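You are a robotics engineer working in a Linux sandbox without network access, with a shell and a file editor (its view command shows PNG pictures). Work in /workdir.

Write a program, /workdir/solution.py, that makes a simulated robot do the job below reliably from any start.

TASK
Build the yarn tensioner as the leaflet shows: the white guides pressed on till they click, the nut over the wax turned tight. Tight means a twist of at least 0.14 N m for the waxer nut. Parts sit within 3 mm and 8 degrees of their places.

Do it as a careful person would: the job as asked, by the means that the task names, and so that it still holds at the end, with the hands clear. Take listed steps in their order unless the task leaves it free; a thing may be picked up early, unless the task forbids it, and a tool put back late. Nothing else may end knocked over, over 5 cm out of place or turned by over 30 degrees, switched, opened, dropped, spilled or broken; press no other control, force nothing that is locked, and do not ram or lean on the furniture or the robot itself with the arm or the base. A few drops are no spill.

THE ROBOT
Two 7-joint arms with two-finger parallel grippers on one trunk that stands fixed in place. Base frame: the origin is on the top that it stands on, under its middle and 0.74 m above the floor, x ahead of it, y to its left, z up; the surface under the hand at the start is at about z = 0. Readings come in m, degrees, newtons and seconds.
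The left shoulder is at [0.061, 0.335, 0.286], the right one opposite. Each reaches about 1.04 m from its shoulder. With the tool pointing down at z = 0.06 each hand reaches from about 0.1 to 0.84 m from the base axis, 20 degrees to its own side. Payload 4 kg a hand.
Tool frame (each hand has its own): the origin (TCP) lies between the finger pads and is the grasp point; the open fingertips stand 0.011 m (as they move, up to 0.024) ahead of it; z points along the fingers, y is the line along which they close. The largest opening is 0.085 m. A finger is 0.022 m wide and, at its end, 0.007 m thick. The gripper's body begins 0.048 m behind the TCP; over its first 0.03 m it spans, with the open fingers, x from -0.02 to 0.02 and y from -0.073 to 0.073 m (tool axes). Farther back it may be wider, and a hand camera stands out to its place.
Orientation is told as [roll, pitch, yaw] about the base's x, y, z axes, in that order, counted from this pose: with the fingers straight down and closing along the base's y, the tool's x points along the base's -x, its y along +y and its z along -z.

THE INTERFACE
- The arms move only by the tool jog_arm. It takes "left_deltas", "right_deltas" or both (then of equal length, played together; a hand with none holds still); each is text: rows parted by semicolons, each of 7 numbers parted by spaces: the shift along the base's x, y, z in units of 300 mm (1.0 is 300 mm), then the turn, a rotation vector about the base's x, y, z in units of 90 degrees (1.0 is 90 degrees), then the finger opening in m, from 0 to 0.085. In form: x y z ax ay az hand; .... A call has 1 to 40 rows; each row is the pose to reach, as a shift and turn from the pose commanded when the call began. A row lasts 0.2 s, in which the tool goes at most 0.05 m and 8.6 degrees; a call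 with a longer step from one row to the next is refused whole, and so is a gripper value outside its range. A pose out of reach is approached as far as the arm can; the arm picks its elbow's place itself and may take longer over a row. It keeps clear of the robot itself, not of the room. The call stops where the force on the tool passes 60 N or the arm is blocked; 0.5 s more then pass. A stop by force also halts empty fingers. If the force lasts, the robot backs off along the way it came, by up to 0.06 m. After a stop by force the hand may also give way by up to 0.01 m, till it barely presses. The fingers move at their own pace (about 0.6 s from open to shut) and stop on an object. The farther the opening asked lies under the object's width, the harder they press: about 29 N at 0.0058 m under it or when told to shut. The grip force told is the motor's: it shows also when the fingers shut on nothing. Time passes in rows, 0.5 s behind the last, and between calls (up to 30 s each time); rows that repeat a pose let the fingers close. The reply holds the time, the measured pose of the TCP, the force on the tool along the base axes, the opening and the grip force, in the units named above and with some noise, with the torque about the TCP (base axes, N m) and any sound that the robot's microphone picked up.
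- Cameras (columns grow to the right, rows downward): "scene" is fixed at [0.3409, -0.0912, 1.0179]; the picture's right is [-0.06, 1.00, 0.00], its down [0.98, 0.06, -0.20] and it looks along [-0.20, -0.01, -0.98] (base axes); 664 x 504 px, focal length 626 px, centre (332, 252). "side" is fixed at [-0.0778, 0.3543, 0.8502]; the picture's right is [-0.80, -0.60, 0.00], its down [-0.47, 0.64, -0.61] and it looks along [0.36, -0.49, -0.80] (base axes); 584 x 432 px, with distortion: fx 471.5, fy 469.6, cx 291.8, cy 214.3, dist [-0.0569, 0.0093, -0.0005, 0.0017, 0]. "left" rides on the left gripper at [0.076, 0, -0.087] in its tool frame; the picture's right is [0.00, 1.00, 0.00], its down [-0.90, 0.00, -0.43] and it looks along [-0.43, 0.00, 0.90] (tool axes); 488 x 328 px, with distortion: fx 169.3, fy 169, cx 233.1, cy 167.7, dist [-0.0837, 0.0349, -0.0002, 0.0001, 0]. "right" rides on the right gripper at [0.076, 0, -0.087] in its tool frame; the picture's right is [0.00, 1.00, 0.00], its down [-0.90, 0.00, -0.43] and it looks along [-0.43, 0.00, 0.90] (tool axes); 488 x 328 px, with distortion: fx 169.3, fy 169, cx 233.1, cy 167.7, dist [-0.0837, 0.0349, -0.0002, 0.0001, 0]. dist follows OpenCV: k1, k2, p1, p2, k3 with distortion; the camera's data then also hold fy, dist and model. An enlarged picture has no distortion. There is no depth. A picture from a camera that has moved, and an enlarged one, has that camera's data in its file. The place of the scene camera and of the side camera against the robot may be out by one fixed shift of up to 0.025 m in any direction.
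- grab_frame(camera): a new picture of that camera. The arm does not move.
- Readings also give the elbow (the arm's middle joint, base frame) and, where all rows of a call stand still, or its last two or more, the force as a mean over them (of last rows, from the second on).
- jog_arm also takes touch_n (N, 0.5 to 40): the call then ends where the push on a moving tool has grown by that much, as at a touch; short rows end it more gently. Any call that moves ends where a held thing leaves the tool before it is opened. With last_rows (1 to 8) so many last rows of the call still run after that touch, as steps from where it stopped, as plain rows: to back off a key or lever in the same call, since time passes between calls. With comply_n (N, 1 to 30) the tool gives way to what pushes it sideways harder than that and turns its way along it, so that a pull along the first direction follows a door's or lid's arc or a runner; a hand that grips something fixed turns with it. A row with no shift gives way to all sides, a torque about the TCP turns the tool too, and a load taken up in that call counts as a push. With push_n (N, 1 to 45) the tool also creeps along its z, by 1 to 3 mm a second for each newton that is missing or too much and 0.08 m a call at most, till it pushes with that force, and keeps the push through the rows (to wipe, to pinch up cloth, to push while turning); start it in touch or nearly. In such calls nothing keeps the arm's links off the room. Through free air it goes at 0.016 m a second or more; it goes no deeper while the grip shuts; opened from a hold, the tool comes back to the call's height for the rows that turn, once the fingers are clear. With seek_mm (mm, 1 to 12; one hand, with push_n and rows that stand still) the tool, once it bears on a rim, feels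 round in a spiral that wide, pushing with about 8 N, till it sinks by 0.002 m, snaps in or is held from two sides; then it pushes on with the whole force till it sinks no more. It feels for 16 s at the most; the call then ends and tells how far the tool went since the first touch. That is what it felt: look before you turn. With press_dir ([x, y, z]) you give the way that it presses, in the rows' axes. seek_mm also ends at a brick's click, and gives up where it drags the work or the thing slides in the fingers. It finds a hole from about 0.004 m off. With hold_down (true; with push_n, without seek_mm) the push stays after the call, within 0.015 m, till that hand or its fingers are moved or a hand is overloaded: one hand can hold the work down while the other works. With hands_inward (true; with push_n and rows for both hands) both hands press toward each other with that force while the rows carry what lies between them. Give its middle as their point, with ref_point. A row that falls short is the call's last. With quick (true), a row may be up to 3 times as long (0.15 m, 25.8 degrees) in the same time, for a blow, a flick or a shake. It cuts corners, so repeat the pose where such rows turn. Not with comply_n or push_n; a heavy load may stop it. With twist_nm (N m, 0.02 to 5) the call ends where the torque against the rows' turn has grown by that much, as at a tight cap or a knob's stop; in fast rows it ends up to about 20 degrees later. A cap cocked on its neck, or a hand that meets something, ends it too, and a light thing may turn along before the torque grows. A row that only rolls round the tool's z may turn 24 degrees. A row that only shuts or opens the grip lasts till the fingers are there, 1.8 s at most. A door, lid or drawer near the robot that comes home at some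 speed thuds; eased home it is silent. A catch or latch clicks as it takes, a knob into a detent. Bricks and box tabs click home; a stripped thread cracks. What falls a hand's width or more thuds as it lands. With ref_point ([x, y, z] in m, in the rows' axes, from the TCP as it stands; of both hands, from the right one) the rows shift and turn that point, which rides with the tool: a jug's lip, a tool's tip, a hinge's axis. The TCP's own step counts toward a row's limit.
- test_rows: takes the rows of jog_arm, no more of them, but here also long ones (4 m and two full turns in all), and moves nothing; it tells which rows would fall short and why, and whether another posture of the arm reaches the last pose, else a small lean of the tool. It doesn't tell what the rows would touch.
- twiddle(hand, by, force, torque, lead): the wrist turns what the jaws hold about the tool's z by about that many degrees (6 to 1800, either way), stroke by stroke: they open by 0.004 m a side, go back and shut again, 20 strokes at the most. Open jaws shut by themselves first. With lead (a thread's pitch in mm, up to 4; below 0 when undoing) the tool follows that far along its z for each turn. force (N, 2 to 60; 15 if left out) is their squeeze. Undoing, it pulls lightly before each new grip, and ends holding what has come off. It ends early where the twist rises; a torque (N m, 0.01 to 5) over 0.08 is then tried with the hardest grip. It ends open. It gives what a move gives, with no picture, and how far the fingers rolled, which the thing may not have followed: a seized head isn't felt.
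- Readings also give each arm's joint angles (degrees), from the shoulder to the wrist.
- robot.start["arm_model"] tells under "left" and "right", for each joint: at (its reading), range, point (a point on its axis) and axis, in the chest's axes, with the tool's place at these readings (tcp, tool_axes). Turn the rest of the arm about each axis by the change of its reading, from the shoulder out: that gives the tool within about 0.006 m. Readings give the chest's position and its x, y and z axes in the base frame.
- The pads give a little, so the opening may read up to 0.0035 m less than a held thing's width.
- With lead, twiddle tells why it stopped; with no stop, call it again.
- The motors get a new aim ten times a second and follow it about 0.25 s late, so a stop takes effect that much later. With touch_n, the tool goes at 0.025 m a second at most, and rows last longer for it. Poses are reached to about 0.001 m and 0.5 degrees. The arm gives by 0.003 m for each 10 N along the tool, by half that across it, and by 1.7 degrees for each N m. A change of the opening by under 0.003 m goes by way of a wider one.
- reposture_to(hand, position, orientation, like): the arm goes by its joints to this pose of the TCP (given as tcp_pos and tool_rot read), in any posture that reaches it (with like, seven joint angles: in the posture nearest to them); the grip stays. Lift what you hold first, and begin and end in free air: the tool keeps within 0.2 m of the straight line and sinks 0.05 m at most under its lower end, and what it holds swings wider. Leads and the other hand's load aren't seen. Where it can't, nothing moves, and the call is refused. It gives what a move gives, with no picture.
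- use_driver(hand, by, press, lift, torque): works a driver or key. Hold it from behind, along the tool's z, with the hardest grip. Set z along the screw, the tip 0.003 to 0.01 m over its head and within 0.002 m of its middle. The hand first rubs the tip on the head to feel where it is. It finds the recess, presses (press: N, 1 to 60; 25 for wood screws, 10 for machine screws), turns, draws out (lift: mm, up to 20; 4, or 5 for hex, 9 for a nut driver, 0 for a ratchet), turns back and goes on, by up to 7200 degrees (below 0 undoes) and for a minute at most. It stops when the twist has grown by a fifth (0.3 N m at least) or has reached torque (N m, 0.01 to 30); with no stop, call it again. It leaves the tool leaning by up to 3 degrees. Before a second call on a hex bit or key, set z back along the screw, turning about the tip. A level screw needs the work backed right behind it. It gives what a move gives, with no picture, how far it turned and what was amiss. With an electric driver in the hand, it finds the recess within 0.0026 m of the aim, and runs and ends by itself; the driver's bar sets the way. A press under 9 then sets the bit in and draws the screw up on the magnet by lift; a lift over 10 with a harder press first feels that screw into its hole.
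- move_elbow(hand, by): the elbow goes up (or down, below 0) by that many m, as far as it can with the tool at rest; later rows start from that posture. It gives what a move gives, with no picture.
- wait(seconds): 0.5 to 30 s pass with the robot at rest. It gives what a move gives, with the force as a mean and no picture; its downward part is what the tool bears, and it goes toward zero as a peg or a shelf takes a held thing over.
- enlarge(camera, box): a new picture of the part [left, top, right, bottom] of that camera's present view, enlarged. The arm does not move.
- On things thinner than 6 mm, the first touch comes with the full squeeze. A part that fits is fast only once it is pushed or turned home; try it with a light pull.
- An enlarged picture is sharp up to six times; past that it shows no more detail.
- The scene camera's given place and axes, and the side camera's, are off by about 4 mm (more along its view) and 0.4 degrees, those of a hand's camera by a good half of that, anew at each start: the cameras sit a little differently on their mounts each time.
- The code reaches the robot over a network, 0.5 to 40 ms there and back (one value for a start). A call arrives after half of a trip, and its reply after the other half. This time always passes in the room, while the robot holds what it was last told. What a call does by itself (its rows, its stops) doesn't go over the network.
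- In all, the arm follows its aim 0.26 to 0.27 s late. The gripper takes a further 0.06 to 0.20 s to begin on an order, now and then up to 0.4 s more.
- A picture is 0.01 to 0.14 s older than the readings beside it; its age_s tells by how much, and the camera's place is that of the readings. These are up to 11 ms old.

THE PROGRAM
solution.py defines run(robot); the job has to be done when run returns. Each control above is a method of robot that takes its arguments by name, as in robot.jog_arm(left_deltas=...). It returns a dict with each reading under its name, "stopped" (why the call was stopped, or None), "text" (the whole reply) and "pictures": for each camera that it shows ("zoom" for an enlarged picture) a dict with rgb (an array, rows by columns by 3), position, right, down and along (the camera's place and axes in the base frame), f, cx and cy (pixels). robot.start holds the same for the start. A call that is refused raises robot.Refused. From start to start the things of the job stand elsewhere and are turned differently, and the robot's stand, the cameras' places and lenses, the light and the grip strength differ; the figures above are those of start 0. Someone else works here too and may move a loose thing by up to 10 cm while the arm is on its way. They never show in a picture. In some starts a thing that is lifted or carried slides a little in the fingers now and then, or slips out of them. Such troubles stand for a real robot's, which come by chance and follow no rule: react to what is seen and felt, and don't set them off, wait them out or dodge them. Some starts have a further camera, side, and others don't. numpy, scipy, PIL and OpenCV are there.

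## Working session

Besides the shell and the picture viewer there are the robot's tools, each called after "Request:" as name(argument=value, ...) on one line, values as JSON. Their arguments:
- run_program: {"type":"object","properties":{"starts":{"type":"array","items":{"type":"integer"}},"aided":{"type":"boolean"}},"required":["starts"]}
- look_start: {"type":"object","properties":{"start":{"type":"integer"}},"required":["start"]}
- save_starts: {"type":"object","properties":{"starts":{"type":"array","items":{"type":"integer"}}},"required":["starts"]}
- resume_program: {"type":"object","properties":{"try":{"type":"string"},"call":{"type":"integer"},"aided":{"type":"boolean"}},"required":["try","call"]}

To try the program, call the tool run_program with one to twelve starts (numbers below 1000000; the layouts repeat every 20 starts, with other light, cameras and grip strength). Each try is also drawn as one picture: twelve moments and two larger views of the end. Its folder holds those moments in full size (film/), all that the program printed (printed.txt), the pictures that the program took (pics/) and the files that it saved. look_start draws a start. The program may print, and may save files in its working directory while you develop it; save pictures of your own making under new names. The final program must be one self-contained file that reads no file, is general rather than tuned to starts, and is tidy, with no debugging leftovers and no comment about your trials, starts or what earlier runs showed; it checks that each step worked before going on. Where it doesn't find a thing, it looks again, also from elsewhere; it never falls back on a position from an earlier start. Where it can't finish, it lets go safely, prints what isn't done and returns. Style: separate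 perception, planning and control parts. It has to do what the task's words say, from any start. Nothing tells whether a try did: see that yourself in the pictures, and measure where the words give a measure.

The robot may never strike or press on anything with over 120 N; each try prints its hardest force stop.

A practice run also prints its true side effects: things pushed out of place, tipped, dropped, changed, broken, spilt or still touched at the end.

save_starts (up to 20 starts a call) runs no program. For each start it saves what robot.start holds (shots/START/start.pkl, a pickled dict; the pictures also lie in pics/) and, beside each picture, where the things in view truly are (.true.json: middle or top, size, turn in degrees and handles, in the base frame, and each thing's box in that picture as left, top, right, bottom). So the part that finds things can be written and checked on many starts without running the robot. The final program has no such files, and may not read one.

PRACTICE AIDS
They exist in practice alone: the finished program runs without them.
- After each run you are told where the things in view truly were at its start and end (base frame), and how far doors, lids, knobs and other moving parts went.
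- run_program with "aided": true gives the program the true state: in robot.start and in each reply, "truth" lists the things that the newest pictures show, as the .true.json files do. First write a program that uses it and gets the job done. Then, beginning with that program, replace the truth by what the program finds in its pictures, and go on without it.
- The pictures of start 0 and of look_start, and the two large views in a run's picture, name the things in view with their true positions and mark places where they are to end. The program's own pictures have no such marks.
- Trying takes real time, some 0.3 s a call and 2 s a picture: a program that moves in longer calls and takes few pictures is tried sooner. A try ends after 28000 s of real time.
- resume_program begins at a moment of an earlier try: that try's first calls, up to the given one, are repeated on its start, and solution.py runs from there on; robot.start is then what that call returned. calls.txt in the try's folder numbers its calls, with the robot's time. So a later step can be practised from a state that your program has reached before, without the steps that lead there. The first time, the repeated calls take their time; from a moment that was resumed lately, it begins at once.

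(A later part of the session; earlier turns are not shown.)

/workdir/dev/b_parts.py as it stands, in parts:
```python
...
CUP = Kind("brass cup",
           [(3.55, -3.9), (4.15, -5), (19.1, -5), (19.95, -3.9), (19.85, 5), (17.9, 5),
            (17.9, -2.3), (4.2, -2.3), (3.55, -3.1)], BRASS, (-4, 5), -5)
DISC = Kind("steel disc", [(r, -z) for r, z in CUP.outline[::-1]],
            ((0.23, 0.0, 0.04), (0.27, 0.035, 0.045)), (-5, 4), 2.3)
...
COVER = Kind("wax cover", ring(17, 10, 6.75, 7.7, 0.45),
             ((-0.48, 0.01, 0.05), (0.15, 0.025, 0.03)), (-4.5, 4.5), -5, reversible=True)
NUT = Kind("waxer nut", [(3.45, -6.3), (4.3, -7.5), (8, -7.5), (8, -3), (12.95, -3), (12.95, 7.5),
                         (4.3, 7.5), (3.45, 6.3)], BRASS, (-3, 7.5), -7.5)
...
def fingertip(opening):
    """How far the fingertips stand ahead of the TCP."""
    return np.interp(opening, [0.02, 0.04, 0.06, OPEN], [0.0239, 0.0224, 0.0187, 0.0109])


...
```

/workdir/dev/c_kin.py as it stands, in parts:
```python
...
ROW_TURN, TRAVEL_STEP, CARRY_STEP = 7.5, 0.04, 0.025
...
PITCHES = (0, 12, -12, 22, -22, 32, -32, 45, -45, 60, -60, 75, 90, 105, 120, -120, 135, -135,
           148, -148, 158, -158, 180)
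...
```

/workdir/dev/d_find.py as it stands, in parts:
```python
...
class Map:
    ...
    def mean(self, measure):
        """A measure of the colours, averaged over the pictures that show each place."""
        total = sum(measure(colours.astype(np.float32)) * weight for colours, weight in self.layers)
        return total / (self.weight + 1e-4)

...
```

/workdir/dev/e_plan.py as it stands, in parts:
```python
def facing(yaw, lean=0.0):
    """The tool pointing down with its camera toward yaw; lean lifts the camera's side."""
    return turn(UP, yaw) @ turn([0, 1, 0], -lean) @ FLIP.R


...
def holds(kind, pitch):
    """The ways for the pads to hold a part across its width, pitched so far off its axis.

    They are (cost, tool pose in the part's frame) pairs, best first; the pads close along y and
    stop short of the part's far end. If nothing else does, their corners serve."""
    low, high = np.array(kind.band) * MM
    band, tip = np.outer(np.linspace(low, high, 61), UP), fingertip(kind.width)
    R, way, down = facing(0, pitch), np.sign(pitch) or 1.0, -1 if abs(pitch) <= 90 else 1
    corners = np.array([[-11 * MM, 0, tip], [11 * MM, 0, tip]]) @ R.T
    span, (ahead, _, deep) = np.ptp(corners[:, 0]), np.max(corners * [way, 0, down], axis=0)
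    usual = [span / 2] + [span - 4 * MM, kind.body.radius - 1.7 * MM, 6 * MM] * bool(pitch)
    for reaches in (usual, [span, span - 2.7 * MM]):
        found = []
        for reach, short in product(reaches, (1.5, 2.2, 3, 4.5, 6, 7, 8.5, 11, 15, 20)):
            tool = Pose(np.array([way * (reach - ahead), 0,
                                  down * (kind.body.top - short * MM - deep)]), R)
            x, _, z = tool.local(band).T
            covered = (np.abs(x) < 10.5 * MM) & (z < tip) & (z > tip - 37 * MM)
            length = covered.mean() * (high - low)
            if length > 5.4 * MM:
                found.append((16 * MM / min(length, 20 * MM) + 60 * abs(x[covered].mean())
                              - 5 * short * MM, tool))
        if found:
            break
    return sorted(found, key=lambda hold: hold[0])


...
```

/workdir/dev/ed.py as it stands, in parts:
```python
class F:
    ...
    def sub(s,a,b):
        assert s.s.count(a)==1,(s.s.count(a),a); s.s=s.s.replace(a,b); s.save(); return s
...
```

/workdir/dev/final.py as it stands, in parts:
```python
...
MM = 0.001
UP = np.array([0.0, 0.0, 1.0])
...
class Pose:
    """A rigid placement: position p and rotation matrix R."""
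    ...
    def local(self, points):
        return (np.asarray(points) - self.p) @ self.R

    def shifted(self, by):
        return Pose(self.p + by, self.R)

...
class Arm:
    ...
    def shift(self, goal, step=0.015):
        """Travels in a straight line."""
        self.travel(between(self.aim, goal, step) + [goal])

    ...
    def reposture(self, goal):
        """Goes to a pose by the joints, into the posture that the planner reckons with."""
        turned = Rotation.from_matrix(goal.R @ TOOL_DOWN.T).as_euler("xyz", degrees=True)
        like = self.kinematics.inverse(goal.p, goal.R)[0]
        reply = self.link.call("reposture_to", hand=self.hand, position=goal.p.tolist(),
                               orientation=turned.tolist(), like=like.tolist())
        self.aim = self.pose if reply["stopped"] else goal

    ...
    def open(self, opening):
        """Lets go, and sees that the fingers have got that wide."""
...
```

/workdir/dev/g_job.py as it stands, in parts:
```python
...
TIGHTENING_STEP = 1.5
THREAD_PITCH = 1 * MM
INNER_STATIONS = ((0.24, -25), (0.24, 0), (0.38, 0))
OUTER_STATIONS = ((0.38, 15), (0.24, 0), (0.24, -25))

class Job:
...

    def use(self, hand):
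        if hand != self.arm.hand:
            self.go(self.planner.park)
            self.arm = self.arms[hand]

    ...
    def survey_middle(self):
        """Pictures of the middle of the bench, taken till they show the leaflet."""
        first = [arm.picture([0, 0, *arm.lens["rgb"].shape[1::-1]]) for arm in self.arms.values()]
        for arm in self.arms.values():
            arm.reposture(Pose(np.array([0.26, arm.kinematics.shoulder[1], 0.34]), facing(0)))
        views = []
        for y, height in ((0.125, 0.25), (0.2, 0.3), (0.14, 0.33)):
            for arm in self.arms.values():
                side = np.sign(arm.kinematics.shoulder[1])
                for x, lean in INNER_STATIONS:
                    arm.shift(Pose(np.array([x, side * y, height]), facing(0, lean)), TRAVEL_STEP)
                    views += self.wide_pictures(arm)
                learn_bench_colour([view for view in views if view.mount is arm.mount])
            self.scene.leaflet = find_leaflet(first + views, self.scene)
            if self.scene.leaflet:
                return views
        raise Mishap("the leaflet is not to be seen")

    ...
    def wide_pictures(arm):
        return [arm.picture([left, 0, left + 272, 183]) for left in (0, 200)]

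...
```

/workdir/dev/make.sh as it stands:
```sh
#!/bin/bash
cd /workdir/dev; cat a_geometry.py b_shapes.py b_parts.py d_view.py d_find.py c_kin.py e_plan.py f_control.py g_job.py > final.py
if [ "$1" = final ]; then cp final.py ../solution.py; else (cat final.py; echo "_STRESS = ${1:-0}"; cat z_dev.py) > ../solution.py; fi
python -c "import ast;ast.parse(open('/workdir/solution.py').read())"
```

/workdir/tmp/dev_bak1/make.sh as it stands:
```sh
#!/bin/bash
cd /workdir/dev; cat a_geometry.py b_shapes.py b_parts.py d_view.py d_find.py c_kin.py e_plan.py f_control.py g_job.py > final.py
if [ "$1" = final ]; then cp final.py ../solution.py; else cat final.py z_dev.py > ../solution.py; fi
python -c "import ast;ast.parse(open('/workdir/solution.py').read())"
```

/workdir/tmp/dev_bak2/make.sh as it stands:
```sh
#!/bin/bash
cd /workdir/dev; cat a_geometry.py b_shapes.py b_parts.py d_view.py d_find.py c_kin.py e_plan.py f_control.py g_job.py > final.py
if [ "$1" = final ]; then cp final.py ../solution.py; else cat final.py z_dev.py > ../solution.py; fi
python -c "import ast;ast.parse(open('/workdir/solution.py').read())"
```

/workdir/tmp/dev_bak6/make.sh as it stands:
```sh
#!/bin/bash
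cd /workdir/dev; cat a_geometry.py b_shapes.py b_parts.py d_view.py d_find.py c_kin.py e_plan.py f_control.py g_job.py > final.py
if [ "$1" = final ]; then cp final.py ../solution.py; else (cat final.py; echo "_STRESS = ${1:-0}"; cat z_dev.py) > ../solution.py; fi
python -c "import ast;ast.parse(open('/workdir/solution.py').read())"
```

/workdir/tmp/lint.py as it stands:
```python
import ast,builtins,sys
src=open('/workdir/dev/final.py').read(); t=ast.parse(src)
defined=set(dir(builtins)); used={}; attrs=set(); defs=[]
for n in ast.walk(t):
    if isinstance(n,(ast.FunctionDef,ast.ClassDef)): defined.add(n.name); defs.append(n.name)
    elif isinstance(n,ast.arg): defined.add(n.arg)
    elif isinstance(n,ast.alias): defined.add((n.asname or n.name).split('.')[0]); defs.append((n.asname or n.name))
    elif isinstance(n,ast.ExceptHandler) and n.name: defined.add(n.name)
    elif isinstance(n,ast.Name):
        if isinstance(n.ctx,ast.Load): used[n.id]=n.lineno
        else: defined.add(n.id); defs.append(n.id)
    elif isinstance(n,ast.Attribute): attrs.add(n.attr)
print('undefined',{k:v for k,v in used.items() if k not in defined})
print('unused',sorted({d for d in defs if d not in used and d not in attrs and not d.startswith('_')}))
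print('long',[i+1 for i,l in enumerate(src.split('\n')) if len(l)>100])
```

```bash
cd /workdir; python - <<'EOF'
import sys; sys.path.insert(0,'dev')
from ed import F
f=F('g_job.py')
f.sub('''        for arm in self.arms.values():
            arm.reposture(Pose(np.array([0.26, arm.kinematics.shoulder[1], 0.34]), facing(0)))
        views = []
''','''        self.take_stance()
        views = []
''')
f=F('g_job.py')
f.sub('''                    arm.shift(Pose(np.array([x, side * y, height]), facing(0, lean)), TRAVEL_STEP)
                    views += self.wide_pictures(arm)
''','''                    station = Pose(np.array([x, side * y, height]), facing(0, lean))
                    with suppress(Astray):
                        arm.shift(station, TRAVEL_STEP)
                    views += self.wide_pictures(arm)
''')
f=F('g_job.py')
f.sub('''    def use(self, hand):
''','''    def take_stance(self):
        """Brings both arms into the planner's posture, while the room is still unknown.

        The wrists rise on that way, so the hands are first drawn back from under the shelf."""
        for arm in self.arms.values():
            with suppress(Astray):
                arm.shift(arm.aim.shifted([min(DRAWN_BACK - arm.aim.p[0], 0), 0, 0]), CARRY_STEP)
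        for arm in 2 * list(self.arms.values()):  # At first, one may be in the other's way.
            stance = Pose(np.array([0.26, arm.kinematics.shoulder[1], 0.34]), facing(0))
            if arm.aim is not stance and np.linalg.norm(arm.aim.p - stance.p) > 0.01:
                with suppress(Mishap):
                    arm.reposture(stance)

    def use(self, hand):
'''.replace('arm.aim is not stance and ',''))
f=F('g_job.py')
f.sub('''THREAD_PITCH = 1 * MM
''','''THREAD_PITCH = 1 * MM
DRAWN_BACK = 0.37
''')
EOF
cat dev/ed.py; cat tmp/t67.py; cat tmp/t19.py; cat tmp/t78.py; grep -n "def on_bench" -A10 dev/b_parts.py; sed -n 1,142p dev/b_parts.py
```

```text
class F:
    def __init__(s,f): s.f='/workdir/dev/'+f; s.s=open(s.f).read()
    def sub(s,a,b):
        assert s.s.count(a)==1,(s.s.count(a),a); s.s=s.s.replace(a,b); s.save(); return s
    def between(s,a,b,new):
        assert s.s.count(a)==1,(s.s.count(a),a)
        i=s.s.index(a); j=s.s.index(b,i) if b else len(s.s); s.s=s.s[:i]+new+s.s[j:]; s.save(); return s
    def save(s): open(s.f,'w').write(s.s)
"""offline: awkwardly lying parts -> chain of relays.  usage: seed0 n"""
__name__='x'
exec(open('tmp/t19.py').read())
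del SETS; SETS={}
def random_case(seed):
    rng=np.random.default_rng(seed); s=seed%20
    sc,pl=truth_scene(s); i=int(rng.choice([0,1,2,3,4,5,2,4,6,7,8,9,10,10])); seat=STEPS[i]; k=seat.kind
    for q in STEPS[:i+1]:
        c=[p for p in sc.loose if p.kind is q.kind]
        if c: sc.loose.remove(c[0])
    sc.built=list(STEPS[:i])
    stance=rng.choice(['flip','flip','side']) if not k.reversible else 'side'
    if k is GUIDE: stance=rng.choice(['flip','side'])
    while True:
        p=(sc.bed@seat.pose).p*[1,1,0]+np.r_[rng.normal(0,.11,2),0]
        P=sc.resting(k,Pose(p,FLIP.R if stance=='flip' else frame_about(heading(rng.random()*360),UP)))
        part=Part(k,P)
        if p[0]>.08 and clearance(sc.obstacles(),part.skin[None])[0]>-2*MM and plausibility(part,sc)>.85: break
    sc.loose.append(part); return sc,pl,seat,part,stance
for seed in range(int(sys.argv[1]),int(sys.argv[1])+int(sys.argv[2])):
    sc,pl,seat,part,stance=random_case(seed); active='right'; out=[f'{seed} {NK[seat.kind]} {stance} {(part.pose.p*1e3).round()}']
    for n in range(5):
        t1=time.time(); tr=plan_fitting(pl,part,seat,active)
        if tr: out.append(f'FIT {tr.hand[0]} p{angle_between(tr.load.pose.inverse().axis,-UP):.0f} c{tr.cost:.1f} {time.time()-t1:.0f}s'); break
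        tr=plan_relay(pl,part,seat,active)
        if not tr: out.append(f'FAIL {time.time()-t1:.0f}s'); break
        active=tr.hand; P=sc.resting(seat.kind,tr.goal@tr.load.pose)
        out.append(f"{tr.hand[0]}{'E' if tr.load.endwise else ''} p{angle_between(tr.load.pose.inverse().axis,-UP):.0f} t{angle_between((part.pose@tr.grasp).axis,-UP):.0f}/{angle_between(tr.goal.axis,-UP):.0f}->{tilt_of(P):.0f} {time.time()-t1:.0f}s")
        sc.loose.remove(part); part=Part(seat.kind,Pose(P.p,frame_about(P.axis,UP if abs(P.axis[2])<.9 else None))); sc.loose.append(part)
    else: out.append('LOOP')
    print(' | '.join(out),flush=True)
import os; os.environ['PARTS']='a_geometry b_shapes b_parts d_view d_find c_kin e_plan'
exec(open('/workdir/dev/lab.py').read())
import json
def truth_scene(s):
    T=json.load(open(glob.glob(f'shots/{s}/pics/*scene.true.json')[0])); T=T if isinstance(T,list) else T['things']
    if s in SETS: T=pickle.load(open(SETS[s],'rb'))[1]
    for t in T: t['kind']=kind_of(t['name'])
    sc=scene_of(T)
    for t in T:
        if t['kind'] not in KN: continue
        k=KN[t['kind']]; c=np.array(t['centre'])
        if t['tilt']==0: P=Pose(c,turn(UP,t['yaw']))
        else:
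            Ps=[Pose(c,frame_about(turn(UP,a)@turn([0,1,0],t['tilt'])@UP)) for a in range(0,360,10)]
            P=min(Ps,key=lambda P:abs(sc.resting(k,P).p[2]-c[2]))
            if t['tilt']==90: P=Pose(c,frame_about(heading(t['yaw']+AZ)))
            if s in SETS:
                V,_,M=load(s)
                for h in HANDS: learn_bench_colour([v for v in V if v.hand==h and v.tag=='survey'])
                vs=[v for v in V if v.tag==t['name'] and np.linalg.norm(v.X-t['centre'])<.002] or [v for v in V if v.tag=='survey']
                e=examine(c,vs,sc,[k],3)
                if e: P=Pose(c,e.pose.R)
                if t['tilt']>60: print('  lying',s,t['kind'],c,P.axis,t['yaw'],e and round(e.credibility,2),[b.local(c) for b in sc.boards])
        sc.loose.append(Part(k,P))
    st=pickle.load(open(f'shots/{s}/start.pkl','rb'))
    K={h:Kinematics(st['arm_model'][h],st['chest position']) for h in HANDS}
    import types; return sc,planners_for({h:types.SimpleNamespace(kinematics=K[h],hindrances=[]) for h in HANDS},sc)
AZ=0
if __name__=='__main__':
  for s in map(int,sys.argv[1:]):
    sc,pl=truth_scene(s); active='right'; out=[]; t0=time.time()
    for seat in STEPS:
        c=[p for p in sc.loose if p.kind is seat.kind]
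        if not c: out.append('none'); sc.built.append(seat); continue
        part=min(c,key=lambda p:np.linalg.norm(p.pose.p-(sc.bed@seat.pose).p)); t1=time.time()
        tr=plan_fitting(pl,part,seat,active); tag=''
        if not tr: tr=plan_relay(pl,part,seat,active); tag='RELAY'
        if tr:
            active=tr.hand; P=pl[active]; g=part.pose@tr.grasp; w=part.kind.width
            r1=P.route(P.park,before(HOVER)(g),tr.opening); sc.loose.remove(part)
            r2=P.route(g.shifted(UP*LIFT),tr.goal.shifted(UP*(seat.travel+SIGHTING)),w,tr.load)
            out.append('' if tr.cost<3 and r1 and r2 and not tag else f"{tag}{NK[seat.kind]}:{active[0]} {tr.cost:.1f}"+(f" p{angle_between(tr.grasp.axis,-UP):.0f}" if angle_between(tr.grasp.axis,-UP)>1 else '')+('' if r1 else ' NOROUTE1')+('' if r2 else ' NOROUTE2')+(f' {time.time()-t1:.0f}s' if time.time()-t1>5 else ''))
        else: out.append(f'FAIL {NK[seat.kind]} {part.pose.p} {tilt_of(part.pose):.0f} {time.time()-t1:.0f}s'); sc.loose.remove(part)
        sc.built.append(seat)
    print(s,round(time.time()-t0),' | '.join(o for o in out if o),flush=True)
import re,sys,glob,numpy as np
np.set_printoptions(precision=1,suppress=True)
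for d in sorted(glob.glob('runs/01[67]_*/log.txt')):
    out=[]; cur=None
    for l in open(d):
        m=re.search(r'> pick  T\((\w+) (p\d+)',l)
        if m: cur=[m[2],[],'']; out.append(cur)
        m=re.search(r'fit_held ([a-z ]+)<\[([^\]]*)\] z\[([^\]]*)\]',l)
        if m: cur[1].append((m[1],np.array(m[2].split(),float),np.array(m[3].split(),float)))
        if 'left the tool' in l or ('has left' in l and not cur[2]): cur[2]='DROP'
    s=[]
    for p,f,dr in out:
        if dr: s.append(f'{p} DROP')
        elif len(f)>1:
            dp=f[1][1]-f[0][1]; a=np.degrees(np.linalg.norm(f[1][2]-f[0][2]))
            if np.linalg.norm(dp)>2 or a>4: s.append(f'{p} {f[0][0]} {dp} {a:.0f}')
    print(d[5:17],len(out),s)
231:    def on_bench(self, points):
232-        """Whether points lie over the bench and clear of its back wall, as far as is known."""
233-        ahead, aside = (points[..., i] - self.leaflet.p[i] if self.leaflet else 0 for i in (0, 1))
234-        return (points[..., 0] > -0.04) & (ahead < 0.18) & (np.abs(aside) < 0.65)
235-
236-    def slabs(self):
237-        return [(BOARD, pose) for pose in self.boards] + [(BED_PLATE, self.bed)] * bool(self.bed)
238-
239-    def resting(self, kind, pose):
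240-        """The pose raised or lowered till the part just touches the bench, a board or the bed."""
241-        skin = pose.apply(0.98 * kind.skin)


# ======================================================================================
# The things of the job
# ======================================================================================

@dataclass(frozen=True, eq=False)
class Kind:
    """A sort of part. Its frame lies in its middle, with z pointing up once it is in place.

    colour holds the mean and the spread of its lightness, redness and blueness against the bench;
    band is the stretch of its axis (mm) that is full width, for the pads to hold; mouth is the
    height (mm) at which its hole begins."""
    name: str
    outline: list
    colour: tuple
    band: tuple
    mouth: float
    reversible: bool = False
    plain: tuple = ()

    @cached_property
    def body(self):
        return Lathe(self.outline, plain=self.plain)

    @cached_property
    def shape(self):
        return Shape(self.body, spacing=1.5 if self.body.radius > 15 * MM else 1.0)

    @cached_property
    def skin(self):
        """Points that cover the part's surface."""
        corners = self.body.outline
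        section = np.concatenate([
            np.linspace(a, b, int(np.linalg.norm(b - a) / (4 * MM)) + 1, endpoint=False)
            for a, b in zip(corners, np.roll(corners, -1, axis=0))])
        around = heading(np.arange(0, 360, 15))
        return (section[:, :1, None] * around + section[:, 1:, None] * UP).reshape(-1, 3)

    @property
    def width(self):
        return 2 * self.body.radius


def ring(radius, height, bore, mouth, chamfer):
    """The outline of a ring that is alike at both ends."""
    h, lead = height / 2, mouth - bore
    half = [(bore, h - lead), (mouth, h), (radius - chamfer, h), (radius, h - chamfer)]
    return [(r, -z) for r, z in half] + half[::-1]


BRASS = ((-0.1, 0.17, -0.37), (0.35, 0.05, 0.11))
GUIDE = Kind("porcelain guide",
             [(3.3, -17), (4.2, -18), (8.8, -18), (9, -3), (7.3, -1.5), (6.7, 0.5), (7.3, 2.5),
              (9, 4), (9, 14.5), (8.4, 16.5), (6.8, 17.7), (5, 18), (0, 18), (0, -3), (3.3, -3)],
             ((0.33, 0.02, -0.01), (0.2, 0.03, 0.035)), (-17, 14.5), -18,
             plain=(4, 5, 6, 7, 8, 9, 10, 11, 14))
CUP = Kind("brass cup",
           [(3.55, -3.9), (4.15, -5), (19.1, -5), (19.95, -3.9), (19.85, 5), (17.9, 5),
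            (17.9, -2.3), (4.2, -2.3), (3.55, -3.1)], BRASS, (-4, 5), -5)
DISC = Kind("steel disc", [(r, -z) for r, z in CUP.outline[::-1]],
            ((0.23, 0.0, 0.04), (0.27, 0.035, 0.045)), (-5, 4), 2.3)
RED = Kind("red weight", ring(11, 15, 3.55, 4.4, 0.4),
           ((-0.2, 0.53, 0.0), (0.22, 0.12, 0.04)), (-7, 7), -7.5, reversible=True)
BLUE = Kind("blue weight", ring(11, 23, 3.55, 4.4, 0.4),
            ((-0.2, -0.15, 0.35), (0.22, 0.04, 0.07)), (-11, 11), -11.5, reversible=True)
WAX = Kind("wax roll", [(0, -9), (18.2, -9), (19, -8), (19, 8), (18.2, 9), (0, 9)],
           ((0.2, 0.09, -0.35), (0.25, 0.04, 0.07)), (-8, 8), -9, reversible=True)
COVER = Kind("wax cover", ring(17, 10, 6.75, 7.7, 0.45),
             ((-0.48, 0.01, 0.05), (0.15, 0.025, 0.03)), (-4.5, 4.5), -5, reversible=True)
NUT = Kind("waxer nut", [(3.45, -6.3), (4.3, -7.5), (8, -7.5), (8, -3), (12.95, -3), (12.95, 7.5),
                         (4.3, 7.5), (3.45, 6.3)], BRASS, (-3, 7.5), -7.5)
KINDS = (GUIDE, DISC, CUP, RED, BLUE, WAX, COVER, NUT)
FASTENED = (GUIDE, NUT)
WAX_HOLE = Shape(*(Block((-half, half), (-half, half), (z, z))
                   for half, z in ((5.8, 9.0), (4.85, 8.0))), spacing=0.5)

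# The bed's frame lies on the bench under its middle, with x toward the waxer; sizes in mm.
PLATE = 16.0
FAR_PIN, OUTER_POST, MIDDLE_POST, WAXER, NEAR_PIN = -121.05, -62.1, 3.0, 67.1, 122.1
PIN_TIP, POST_TIP, STUD_TIP = 35.0, 64.0, 61.5


def round_post(x, boss, tip):
    return (Lathe([(0, PLATE), (11, PLATE), (11, boss), (0, boss)], x),
            Lathe([(0, boss), (3, boss), (3, tip - 3), (1.2, tip), (0, tip)], x, plain=(1, 2)))


BED = Shape(Block((-139.6, 139.6), (-39.8, 39.8), (2, 13.6), 0.3),
            Block((-70.1, 10.1), (-35.7, -26.3), (16.3, 16.3), 2.0),
            *round_post(FAR_PIN, 20, PIN_TIP), *round_post(NEAR_PIN, 20, PIN_TIP),
            *round_post(OUTER_POST, 27, POST_TIP), *round_post(MIDDLE_POST, 27, POST_TIP),
            Lathe([(0, PLATE), (16, PLATE), (16, 26.8), (0, 26.8)], WAXER),
            Block((WAXER - 4.5, WAXER + 4.5), (-4.5, 4.5), (26.8, 53)),
            Lathe([(0, 53), (2.8, 53), (2.8, 60), (2, STUD_TIP), (0, STUD_TIP)], WAXER,
                  plain=(1, 2)), spacing=3.0)
BED_PLATE = Block((-140, 140), (-40, 40), (0, PLATE))
BOARD = Block((-90, 90), (-125, 125), (0, 9))
BED_COLOUR = ((-0.32, -0.11, -0.01), (0.15, 0.04, 0.03))
BOARD_COLOUR = ((-0.09, -0.08, 0.12), (0.2, 0.03, 0.035))
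PAPER_COLOUR = ((0.55, 0.02, 0.01), (0.2, 0.04, 0.04))


@dataclass(frozen=True, eq=False)
class Seat:
    """The place of a part on the bed: its middle, and the tip of the post it goes over (mm)."""
    kind: Kind
    where: str
    x: float
    height: float
    tip: float

    def __str__(self):
        return f"the {self.kind.name} on the {self.where}"

    @property
    def pose(self):
        return Pose(np.array([self.x, 0, self.height]) * MM, np.eye(3))

    @cached_property
    def solid(self):
        return Lathe([(r, z + self.height) for r, z in self.kind.outline], self.x, self.kind.plain)

    @property
    def travel(self):
        """How far the part goes down from where its hole meets the tip."""
        return (self.tip - self.height - self.kind.mouth) * MM


STEPS = (Seat(GUIDE, "pin by the outer post", FAR_PIN, 38.0, PIN_TIP),
         Seat(GUIDE, "pin by the waxer", NEAR_PIN, 38.0, PIN_TIP),
         Seat(DISC, "outer post", OUTER_POST, 24.7, POST_TIP),
         Seat(DISC, "middle post", MIDDLE_POST, 24.7, POST_TIP),
         Seat(CUP, "outer post", OUTER_POST, 34.7, POST_TIP),
         Seat(CUP, "middle post", MIDDLE_POST, 34.7, POST_TIP),
         Seat(RED, "outer post", OUTER_POST, 39.9, POST_TIP),
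         Seat(BLUE, "middle post", MIDDLE_POST, 43.9, POST_TIP),
         Seat(WAX, "square post", WAXER, 36.0, STUD_TIP),
         Seat(COVER, "square post", WAXER, 50.0, STUD_TIP),
         Seat(NUT, "waxer's stud", WAXER, 62.5, STUD_TIP))

# The leaflet's frame lies in the middle of its lower edge, with y away from the robot.
```

```bash
cd /workdir; cp -r dev tmp/dev_bak7; cat > tmp/t81.py <<'EOF'
import os; os.environ['PARTS']='a_geometry b_shapes b_parts d_view d_find c_kin e_plan'
exec(open('/workdir/dev/lab.py').read())
for k in (DISC,CUP,NUT,COVER):
    for p in PITCHES:
        H=holds(k,p)
        if p<0: continue
        tip=fingertip(k.width); out=[]
        for c,t in H[:4]:
            band=np.outer(np.array(k.band)*MM,UP); x,_,z=t.local(band).T
            out.append(f'c{c:.2f} x{(x*1e3).round(1)} depth{((tip-z)*1e3).round(1)}')
        print(k.name,p,len(H),' | '.join(out[:3]))
EOF
python tmp/t81.py
```

```text
steel disc 0 3 c2.16 x[0. 0.] depth[-1.5  7.5] | c2.35 x[0. 0.] depth[-2.2  6.8] | c2.70 x[0. 0.] depth[-3.  6.]
steel disc 12 4 c2.77 x[-8.1 -6.2] depth[-2.1  6.7] | c2.78 x[-7.4 -5.5] depth[-2.3  6.5] | c3.05 x[-8.3 -6.4] depth[-2.8  6. ]
steel disc 22 3 c2.85 x[-9.6 -6.2] depth[-2.2  6.1] | c3.04 x[-7.9 -4.5] depth[-2.9  5.5] | c3.15 x[-9.8 -6.5] depth[-2.8  5.5]
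steel disc 32 3 c2.72 x[-11.4  -6.7] depth[-1.5  6.1] | c2.98 x[-11.8  -7.1] depth[-2.1  5.6] | c3.30 x[-12.2  -7.5] depth[-2.8  4.9]
steel disc 45 2 c2.83 x[-12.1  -5.7] depth[-1.1  5.3] | c3.13 x[-12.6  -6.2] depth[-1.6  4.8]
steel disc 60 3 c2.75 x[-12.3  -4.5] depth[-0.8  3.8] | c3.04 x[-12.9  -5.1] depth[-1.1  3.4] | c3.40 x[-13.6  -5.8] depth[-1.5  3. ]
steel disc 75 3 c2.73 x[-12.5  -3.8] depth[-0.1  2.2] | c3.02 x[-13.2  -4.5] depth[-0.3  2.1] | c3.39 x[-14.   -5.3] depth[-0.5  1.8]
steel disc 90 6 c2.72 x[-12.5  -3.5] depth[18.2 18.2] | c2.72 x[-12.5  -3.5] depth[6. 6.] | c3.01 x[-13.2  -4.2] depth[18.2 18.2]
steel disc 105 3 c2.44 x[ 2.9 11.6] depth[2.5 0.2] | c2.62 x[ 3.5 12.2] depth[ 2.3 -0. ] | c2.95 x[ 4.3 13. ] depth[ 2.1 -0.2]
steel disc 120 3 c2.46 x[ 3.6 11.4] depth[ 4.2 -0.3] | c2.64 x[ 4.2 12. ] depth[ 3.9 -0.6] | c2.97 x[ 4.9 12.7] depth[ 3.5 -1. ]
steel disc 135 4 c2.54 x[ 5.  11.4] depth[ 6.  -0.4] | c2.73 x[ 5.5 11.8] depth[ 5.5 -0.8] | c3.06 x[ 6.1 12.4] depth[ 4.9 -1.4]
steel disc 148 4 c2.46 x[ 6.2 10.9] depth[ 7.  -0.6] | c2.63 x[ 6.5 11.3] depth[ 6.4 -1.2] | c2.92 x[ 6.9 11.7] depth[ 5.7 -1.9]
steel disc 158 5 c2.55 x[5.8 9.2] depth[ 7.1 -1.3] | c2.67 x[4.1 7.5] depth[ 6.4 -2. ] | c2.74 x[6.1 9.5] depth[ 6.4 -1.9]
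steel disc 180 16 c1.90 x[-0. -0.] depth[ 8.5 -0.5] | c2.07 x[-0. -0.] depth[ 7.8 -1.2] | c2.20 x[-5. -5.] depth[ 8.5 -0.5]
brass cup 0 4 c1.90 x[0. 0.] depth[-0.5  8.5] | c2.07 x[0. 0.] depth[-1.2  7.8] | c2.29 x[0. 0.] depth[-2.  7.]
brass cup 12 8 c2.45 x[-7.9 -6. ] depth[-1.2  7.6] | c2.48 x[-7.2 -5.3] depth[-1.3  7.5] | c2.61 x[-0.6  1.3] depth[-2.7  6.1]
brass cup 22 5 c2.55 x[-9.2 -5.8] depth[-1.3  7.1] | c2.67 x[-7.5 -4.1] depth[-2.   6.4] | c2.74 x[-9.5 -6.1] depth[-1.9  6.4]
brass cup 32 4 c2.46 x[-10.9  -6.2] depth[-0.6  7. ] | c2.63 x[-11.3  -6.5] depth[-1.2  6.4] | c2.92 x[-11.7  -6.9] depth[-1.9  5.7]
brass cup 45 4 c2.54 x[-11.4  -5. ] depth[-0.4  6. ] | c2.73 x[-11.8  -5.5] depth[-0.8  5.5] | c3.06 x[-12.4  -6.1] depth[-1.4  4.9]
brass cup 60 3 c2.46 x[-11.4  -3.6] depth[-0.3  4.2] | c2.64 x[-12.   -4.2] depth[-0.6  3.9] | c2.97 x[-12.7  -4.9] depth[-1.   3.5]
brass cup 75 3 c2.44 x[-11.6  -2.9] depth[0.2 2.5] | c2.62 x[-12.2  -3.5] depth[-0.   2.3] | c2.95 x[-13.   -4.3] depth[-0.2  2.1]
brass cup 90 6 c2.39 x[-11.5  -2.5] depth[18.2 18.2] | c2.39 x[-11.5  -2.5] depth[6. 6.] | c2.61 x[-12.2  -3.2] depth[18.2 18.2]
brass cup 105 3 c2.73 x[ 3.8 12.5] depth[ 2.2 -0.1] | c3.02 x[ 4.5 13.2] depth[ 2.1 -0.3] | c3.39 x[ 5.3 14. ] depth[ 1.8 -0.5]
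brass cup 120 3 c2.75 x[ 4.5 12.3] depth[ 3.7 -0.8] | c3.04 x[ 5.1 12.9] depth[ 3.4 -1.1] | c3.40 x[ 5.8 13.6] depth[ 3.  -1.5]
brass cup 135 2 c2.83 x[ 5.7 12.1] depth[ 5.3 -1.1] | c3.13 x[ 6.2 12.6] depth[ 4.8 -1.6]
brass cup 148 3 c2.72 x[ 6.7 11.4] depth[ 6.1 -1.5] | c2.98 x[ 7.1 11.8] depth[ 5.6 -2.1] | c3.30 x[ 7.5 12.2] depth[ 4.9 -2.8]
brass cup 158 3 c2.85 x[6.2 9.6] depth[ 6.1 -2.2] | c3.04 x[4.5 7.9] depth[ 5.5 -2.9] | c3.15 x[6.5 9.8] depth[ 5.5 -2.8]
brass cup 180 12 c2.16 x[-0. -0.] depth[ 7.5 -1.5] | c2.35 x[-0. -0.] depth[ 6.8 -2.2] | c2.46 x[-5. -5.] depth[ 7.5 -1.5]
waxer nut 0 7 c1.51 x[0. 0.] depth[ 1.5 12. ] | c1.51 x[0. 0.] depth[ 2.3 12.8] | c1.52 x[0. 0.] depth[ 3.  13.5]
waxer nut 12 24 c1.55 x[-0.5  1.7] depth[ 0.1 10.4] | c1.56 x[-0.3  1.9] depth[ 0.8 11.1] | c1.58 x[0.  2.2] depth[ 0.  10.3]
waxer nut 22 17 c1.67 x[-1.4  2.5] depth[-0.6  9.1] | c1.77 x[-6.2 -2.2] depth[ 1.3 11. ] | c1.78 x[-1.7  2.3] depth[-1.3  8.4]
waxer nut 32 14 c1.71 x[-6.  -0.5] depth[0.4 9.3] | c1.78 x[-6.4 -0.8] depth[-0.2  8.7] | c1.82 x[-3.1  2.4] depth[-1.4  7.5]
waxer nut 45 9 c1.80 x[-6.1  1.4] depth[-0.7  6.7] | c1.84 x[-5.8  1.6] depth[-0.9  6.5] | c1.94 x[-6.5  0.9] depth[-1.2  6.2]
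waxer nut 60 9 c1.76 x[-8.5  0.6] depth[1.7 7. ] | c1.79 x[-9.1 -0. ] depth[1.4 6.6] | c1.83 x[-9.8 -0.7] depth[1.  6.2]
waxer nut 75 13 c1.70 x[-8.2  2. ] depth[1.1 3.8] | c1.74 x[-8.9  1.3] depth[0.9 3.6] | c1.78 x[-9.6  0.5] depth[0.7 3.4]
waxer nut 90 14 c1.68 x[-8.   2.5] depth[6. 6.] | c1.68 x[-8.   2.5] depth[11.2 11.2] | c1.72 x[-8.7  1.8] depth[6. 6.]
waxer nut 105 6 c2.28 x[ 2.4 12.5] depth[ 2.6 -0.1] | c2.46 x[ 3.1 13.2] depth[ 2.4 -0.3] | c2.74 x[ 3.8 14. ] depth[ 2.2 -0.5]
waxer nut 120 3 c2.34 x[ 3.3 12.4] depth[ 4.7 -0.5] | c2.53 x[ 3.9 13. ] depth[ 4.4 -0.9] | c2.82 x[ 4.6 13.7] depth[ 4.  -1.3]
waxer nut 135 5 c2.38 x[ 4.6 12.1] depth[ 6.4 -1.1] | c2.57 x[ 5.1 12.6] depth[ 5.9 -1.6] | c2.85 x[ 5.7 13.1] depth[ 5.3 -2.1]
waxer nut 148 2 c2.71 x[2.8 8.4] depth[ 5.5 -3.4] | c3.01 x[3.2 8.8] depth[ 4.9 -4. ]
waxer nut 158 3 c2.47 x[3.9 7.9] depth[ 6.8 -2.9] | c2.70 x[4.2 8.1] depth[ 6.2 -3.5] | c3.05 x[4.5 8.4] depth[ 5.5 -4.3]
waxer nut 180 16 c1.78 x[-0. -0.] depth[ 9.  -1.5] | c1.80 x[0.2 0.2] depth[ 9.  -1.5] | c1.93 x[-0. -0.] depth[ 8.3 -2.2]
wax cover 0 3 c2.00 x[0. 0.] depth[-1.  8.] | c2.20 x[0. 0.] depth[-1.7  7.3] | c2.45 x[0. 0.] depth[-2.5  6.5]
wax cover 12 6 c2.62 x[-7.3 -5.4] depth[-1.8  7. ] | c2.64 x[-5.1 -3.3] depth[-2.3  6.5] | c2.81 x[-0.7  1.2] depth[-3.2  5.6]
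wax cover 22 3 c2.84 x[-7.7 -4.3] depth[-2.4  5.9] | c2.97 x[-6.6 -3.3] depth[-2.8  5.5] | c3.18 x[-7.9 -4.6] depth[-3.1  5.3]
wax cover 32 2 c3.03 x[-8.7 -3.9] depth[-2.6  5. ] | c3.21 x[-8.1 -3.4] depth[-3.   4.7]
wax cover 45 3 c2.59 x[-11.5  -5.2] depth[-0.9  5.5] | c2.83 x[-12.   -5.7] depth[-1.4  5. ] | c3.13 x[-12.6  -6.2] depth[-1.9  4.4]
wax cover 60 3 c2.60 x[-11.9  -4.1] depth[-0.5  4. ] | c2.85 x[-12.5  -4.7] depth[-0.9  3.6] | c3.17 x[-13.2  -5.4] depth[-1.3  3.2]
wax cover 75 3 c2.58 x[-12.   -3.4] depth[0.  2.4] | c2.83 x[-12.7  -4. ] depth[-0.1  2.2] | c3.15 x[-13.5  -4.8] depth[-0.4  2. ]
wax cover 90 6 c2.56 x[-12.  -3.] depth[15.3 15.3] | c2.56 x[-12.  -3.] depth[6. 6.] | c2.77 x[-12.7  -3.7] depth[15.3 15.3]
wax cover 105 3 c2.58 x[ 3.4 12. ] depth[2.4 0. ] | c2.83 x[ 4.  12.7] depth[ 2.2 -0.1] | c3.15 x[ 4.8 13.5] depth[ 2.  -0.4]
wax cover 120 3 c2.60 x[ 4.1 11.9] depth[ 4.  -0.5] | c2.85 x[ 4.7 12.5] depth[ 3.6 -0.9] | c3.17 x[ 5.4 13.2] depth[ 3.2 -1.3]
wax cover 135 3 c2.59 x[ 5.2 11.5] depth[ 5.5 -0.9] | c2.83 x[ 5.7 12. ] depth[ 5.  -1.4] | c3.13 x[ 6.2 12.6] depth[ 4.4 -1.9]
wax cover 148 2 c3.03 x[3.9 8.7] depth[ 5.  -2.6] | c3.21 x[3.4 8.1] depth[ 4.7 -3. ]
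wax cover 158 3 c2.84 x[4.3 7.7] depth[ 5.9 -2.4] | c2.97 x[3.3 6.6] depth[ 5.5 -2.8] | c3.18 x[4.6 7.9] depth[ 5.3 -3.1]
wax cover 180 12 c2.00 x[-0. -0.] depth[ 8. -1.] | c2.20 x[-0. -0.] depth[ 7.3 -1.7] | c2.26 x[4.3 4.3] depth[ 8. -1.]
```

```bash
cd /workdir; (python tmp/t67.py 0 24 > tmp/o0.txt 2>&1 &) ; sleep 3; python - <<'EOF'
import sys; sys.path.insert(0,'dev')
from ed import F
F('e_plan.py').sub('[span, span - 2.7 * MM]):','[span + 2.2 * MM, span, span - 2.7 * MM]):').sub('''                found.append((16 * MM / min(length, 20 * MM) + 60 * abs(x[covered].mean())
                              - 5 * short * MM, tool))
''','''                shallow = max(6 * MM - (tip - z[covered].min()), 0)
                found.append((16 * MM / min(length, 20 * MM) + 60 * abs(x[covered].mean())
                              - 5 * short * MM + 400 * shallow, tool))
''')
F('b_parts.py').sub('np.abs(aside) < 0.65','np.abs(aside) < 0.62')
EOF
python tmp/t81.py | grep -E " (45|60|75|105|120|135) " | cut -c1-140; timeout 550 python tmp/t67.py 0 24 > tmp/o1.txt 2>&1; cat tmp/o0.txt; echo; cat tmp/o1.txt
```

```text
steel disc 45 2 c3.11 x[-12.1  -5.7] depth[-1.1  5.3] | c3.61 x[-12.6  -6.2] depth[-1.6  4.8]
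steel disc 60 4 c3.46 x[-13.4  -5.6] depth[1.2 5.7] | c3.65 x[-12.3  -4.5] depth[-0.8  3.8] | c4.08 x[-12.9  -5.1] depth[-1.1  3.4]
steel disc 75 3 c4.24 x[-12.5  -3.8] depth[-0.1  2.2] | c4.60 x[-13.2  -4.5] depth[-0.3  2.1] | c5.05 x[-14.   -5.3] depth[-0.5  1.8]
steel disc 105 3 c3.84 x[ 2.9 11.6] depth[2.5 0.2] | c4.10 x[ 3.5 12.2] depth[ 2.3 -0. ] | c4.51 x[ 4.3 13. ] depth[ 2.1 -0.2]
steel disc 120 5 c2.86 x[ 4.7 12.5] depth[6.2 1.7] | c3.16 x[ 3.6 11.4] depth[ 4.2 -0.3] | c3.25 x[ 5.3 13.1] depth[5.8 1.3]
steel disc 135 5 c2.54 x[ 5.  11.4] depth[ 6.  -0.4] | c2.92 x[ 5.5 11.8] depth[ 5.5 -0.8] | c3.36 x[ 6.5 12.9] depth[7.6 1.2]
brass cup 45 5 c2.54 x[-11.4  -5. ] depth[-0.4  6. ] | c2.92 x[-11.8  -5.5] depth[-0.8  5.5] | c3.36 x[-12.9  -6.5] depth[1.2 7.6]
brass cup 60 5 c2.86 x[-12.5  -4.7] depth[1.7 6.2] | c3.16 x[-11.4  -3.6] depth[-0.3  4.2] | c3.25 x[-13.1  -5.3] depth[1.3 5.8]
brass cup 75 3 c3.84 x[-11.6  -2.9] depth[0.2 2.5] | c4.10 x[-12.2  -3.5] depth[-0.   2.3] | c4.51 x[-13.   -4.3] depth[-0.2  2.1]
brass cup 105 3 c4.24 x[ 3.8 12.5] depth[ 2.2 -0.1] | c4.60 x[ 4.5 13.2] depth[ 2.1 -0.3] | c5.05 x[ 5.3 14. ] depth[ 1.8 -0.5]
brass cup 120 4 c3.46 x[ 5.6 13.4] depth[5.7 1.2] | c3.65 x[ 4.5 12.3] depth[ 3.7 -0.8] | c4.08 x[ 5.1 12.9] depth[ 3.4 -1.1]
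brass cup 135 2 c3.11 x[ 5.7 12.1] depth[ 5.3 -1.1] | c3.61 x[ 6.2 12.6] depth[ 4.8 -1.6]
waxer nut 45 9 c1.80 x[-6.1  1.4] depth[-0.7  6.7] | c1.84 x[-5.8  1.6] depth[-0.9  6.5] | c1.94 x[-6.5  0.9] depth[-1.2  6.2]
waxer nut 60 9 c1.76 x[-8.5  0.6] depth[1.7 7. ] | c1.79 x[-9.1 -0. ] depth[1.4 6.6] | c1.83 x[-9.8 -0.7] depth[1.  6.2]
waxer nut 75 13 c1.78 x[-9.5  0.6] depth[6.1 8.9] | c1.82 x[-10.2  -0.1] depth[6.  8.7] | c1.93 x[-11.   -0.8] depth[5.8 8.5]
waxer nut 105 6 c2.74 x[ 3.7 13.9] depth[7.7 5. ] | c3.01 x[ 4.4 14.6] depth[7.5 4.8] | c3.36 x[ 5.2 15.3] depth[7.3 4.6]
waxer nut 120 3 c2.86 x[ 3.3 12.4] depth[ 4.7 -0.5] | c3.19 x[ 3.9 13. ] depth[ 4.4 -0.9] | c3.63 x[ 4.6 13.7] depth[ 4.  -1.3]
waxer nut 135 6 c2.38 x[ 4.6 12.1] depth[ 6.4 -1.1] | c2.62 x[ 5.1 12.6] depth[ 5.9 -1.6] | c3.13 x[ 5.7 13.1] depth[ 5.3 -2.1]
wax cover 45 3 c2.80 x[-11.5  -5.2] depth[-0.9  5.5] | c3.24 x[-12.   -5.7] depth[-1.4  5. ] | c3.76 x[-12.6  -6.2] depth[-1.9  4.4]
wax cover 60 5 c3.08 x[-13.   -5.2] depth[1.4 5.9] | c3.40 x[-11.9  -4.1] depth[-0.5  4. ] | c3.58 x[-13.6  -5.8] depth[1.1 5.6]
wax cover 75 3 c4.03 x[-12.   -3.4] depth[0.  2.4] | c4.36 x[-12.7  -4. ] depth[-0.1  2.2] | c4.76 x[-13.5  -4.8] depth[-0.4  2. ]
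wax cover 105 3 c4.03 x[ 3.4 12. ] depth[2.4 0. ] | c4.36 x[ 4.  12.7] depth[ 2.2 -0.1] | c4.76 x[ 4.8 13.5] depth[ 2.  -0.4]
wax cover 120 5 c3.08 x[ 5.2 13. ] depth[5.9 1.4] | c3.40 x[ 4.1 11.9] depth[ 4.  -0.5] | c3.58 x[ 5.8 13.6] depth[5.6 1.1]
wax cover 135 3 c2.80 x[ 5.2 11.5] depth[ 5.5 -0.9] | c3.24 x[ 5.7 12. ] depth[ 5.  -1.4] | c3.76 x[ 6.2 12.6] depth[ 4.4 -1.9]
0 cover side [ 321. -219.   17.] | FIT l p60 c7.3 1s
1 disc flip [435.  88.   5.] | r p135 t45/45->90 5s | r p60 t30/60->0 3s | FIT l p0 c2.3 0s
2 cover side [133. -90.  17.] | FIT l p60 c7.0 1s
3 cover side [ 272. -119.   17.] | r p75 t21/15->90 6s | FIT l p45 c5.8 1s
4 wax side [ 134. -150.   19.] | l p60 t30/60->0 20s | FIT r p0 c1.1 0s
5 blue side [190. -77.  11.] | FIT l p60 c5.3 1s
6 disc flip [ 431. -485.   14.] | r p135 t45/45->90 4s | FIT l p60 c7.5 1s
7 nut flip [ 244. -343.    7.] | l p135 t45/45->90 24s | l p60 t30/60->0 11s | FIT l p0 c4.3 4s
8 wax side [350.  88.  27.] | FIT l p60 c8.1 17s
9 cup side [ 322. -195.   20.] | r p60 t30/30->90 3s | r p45 t45/45->0 2s | FIT r p0 c2.0 0s
10 wax side [ 157. -142.   19.] | FIT l p45 c6.4 5s
11 guide side [464.  39.   9.] | r p105 t15/15->90 10s | FIT r p60 c6.2 0s
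12 red side [284.  73.  11.] | FIT r p60 c7.8 1s
13 nut side [ 251. -329.   13.] | lE p90 t0/0->90 9s | FIT l p45 c11.2 1s
14 disc side [260.  29.  29.] | l p60 t30/30->90 7s | FIT l p45 c6.7 0s
15 nut side [228. -81.  13.] | l p105 t15/15->90 9s | r p60 t30/60->0 6s | FIT r p0 c2.9 2s
16 cup flip [415. 257.   5.] | r p148 t32/32->180 13s | r p135 t45/45->90 5s | l p45 t45/45->90 8s | FIT r p32 c6.6 1s
17 wax side [ 168. -112.   19.] | l p60 t30/60->0 13s | FIT l p0 c1.6 0s
18 nut flip [312.  80.   7.] | r p135 t45/45->90 22s | FIT r p45 c8.5 1s
19 red side [ 187. -291.   11.] | l p45 t45/45->0 7s | FIT l p0 c2.6 1s
20 nut flip [349.  12.   7.] | r p135 t45/45->90 22s | r p60 t30/30->90 40s | FIT r p45 c7.0 1s
21 cup side [ 511. -144.   20.] | r p105 t21/15->90 3s | FIT r p45 c6.2 0s
22 wax side [ 350. -221.   19.] | FIT r p32 c6.0 1s
23 guide flip [ 366. -141.   34.] | r p135 t45/45->90 32s | FIT l p45 c4.7 1s

0 cover side [ 321. -219.   17.] | FIT l p60 c7.8 1s
1 disc flip [435.  88.   5.] | r p135 t45/45->90 6s | r p60 t30/60->0 3s | FIT l p0 c2.3 0s
2 cover side [133. -90.  17.] | FIT l p60 c7.5 1s
3 cover side [ 272. -119.   17.] | r p90 t0/0->90 7s | FIT l p45 c6.0 1s
4 wax side [ 134. -150.   19.] | l p60 t30/60->0 19s | FIT r p0 c1.1 0s
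5 blue side [190. -77.  11.] | FIT l p60 c5.3 1s
6 disc flip [ 431. -485.   14.] | r p135 t45/45->90 4s | FIT l p45 c7.8 1s
7 nut flip [ 244. -343.    7.] | l p135 t45/45->90 24s | l p60 t30/60->0 11s | FIT l p0 c4.3 5s
8 wax side [350.  88.  27.] | FIT l p60 c8.1 15s
9 cup side [ 322. -195.   20.] | r p90 t0/0->90 3s | r p45 t45/45->0 2s | FIT r p0 c2.0 0s
10 wax side [ 157. -142.   19.] | FIT l p45 c6.7 5s
11 guide side [464.  39.   9.] | r p105 t15/15->90 9s | FIT r p60 c6.2 0s
12 red side [284.  73.  11.] | FIT r p60 c9.1 2s
13 nut side [ 251. -329.   13.] | lE p90 t0/0->90 9s | FIT l p45 c11.2 1s
14 disc side [260.  29.  29.] | l p60 t30/30->90 7s | FIT l p45 c7.0 0s
15 nut side [228. -81.  13.] | rE p90 t0/0->90 9s | r p60 t30/60->0 7s | FIT r p0 c2.9 2s
16 cup flip [415. 257.   5.] | r p148 t32/32->180 13s | r p135 t45/45->90 5s | l p45 t45/45->90 8s | FIT r p32 c6.6 1s
17 wax side [ 168. -112.   19.] | r p45 t45/45->0 13s | FIT r p0 c1.3 0s
18 nut flip [312.  80.   7.] | r p135 t45/45->90 23s | FIT r p45 c8.5 1s
19 red side [ 187. -291.   11.] | l p45 t45/45->0 7s | FIT l p0 c2.6 1s
20 nut flip [349.  12.   7.] | r p135 t45/45->90 22s | r p60 t30/30->90 39s | FIT r p45 c7.0 0s
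21 cup side [ 511. -144.   20.] | rE p90 t15/0->90 3s | FIT r p45 c6.2 0s
22 wax side [ 350. -221.   19.] | FIT r p32 c6.0 1s
23 guide flip [ 366. -141.   34.] | r p135 t45/45->90 33s | FIT l p45 c4.7 1s
```

```bash
cd /workdir; (python tmp/t19.py 0 1 2 3 4 5 6 7 8 9 > tmp/o0.txt 2>&1 &); timeout 560 python tmp/t19.py 10 11 12 13 14 15 16 17 18 19 > tmp/o1.txt 2>&1; sleep 5; grep -v lying tmp/o0.txt; grep -v lying tmp/o1.txt; dev/make.sh; python tmp/lint.py
```

```text
0 47 RELAYguide:r 4.5 p60 31s | disc:r 4.7 p12 | RELAYcup:r 11.1 p135 12s | nut:r 3.7 p12
1 5 guide:r 3.0 p32
2 21 RELAYguide:r 4.5 p60 15s | disc:l 4.7 p22 | blue:r 6.0 p120 | cover:r 3.7 p12
3 5 guide:l 3.1 p12 | nut:r 5.2 p22
4 8 red:l 5.2 p12 | nut:r 3.3
5 4 wax:l 3.2 p12
6 16 disc:l 4.5 p12 | red:l 3.2 | wax:r 3.2 p22 7s | cover:r 4.6 p22 | nut:l 4.4
7 10 disc:l 4.8 p12 | red:l 3.1 | blue:r 3.3 p12 | wax:r 3.6 p22 | cover:r 4.8 p22 | nut:r 4.9 p22
8 8 disc:r 4.2 p12 | red:r 4.2 p12 | nut:r 3.7 p12
10 12 guide:r 3.2 p32 | disc:l 4.4 p12 | cup:r 5.3 p22 | red:r 3.9 p12 | wax:r 4.9 p32
11 5 guide:l 3.6 p22 | disc:l 4.0 p12 | cover:l 6.7 p32 | nut:l 3.3
12 4 disc:r 5.3 p22 | cup:l 4.5 p12
13 9 guide:r 3.0 p22 | disc:l 3.5 | cover:r 4.5 p22 | nut:r 5.2 p22
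14 9 cover:r 4.1 p12 | nut:r 5.4 p32
15 6 disc:r 3.3 | disc:l 3.5 | nut:r 3.8
16 32 guide:r 4.1 p45 16s | red:l 4.0 p12 | nut:l 5.4 p22
17 22 RELAYguide:r 9.1 p75 11s | cup:r 3.2 | cup:l 4.8 p32 | nut:l 4.0
18 14 RELAYguide:r 6.9 p75 9s
19 6 disc:l 3.1
undefined {}
unused []
long []
```

```bash
cd /workdir; sleep 5; tail -1 tmp/o0.txt
```

```text
8 8 disc:r 4.2 p12 | red:r 4.2 p12 | nut:r 3.7 p12
```

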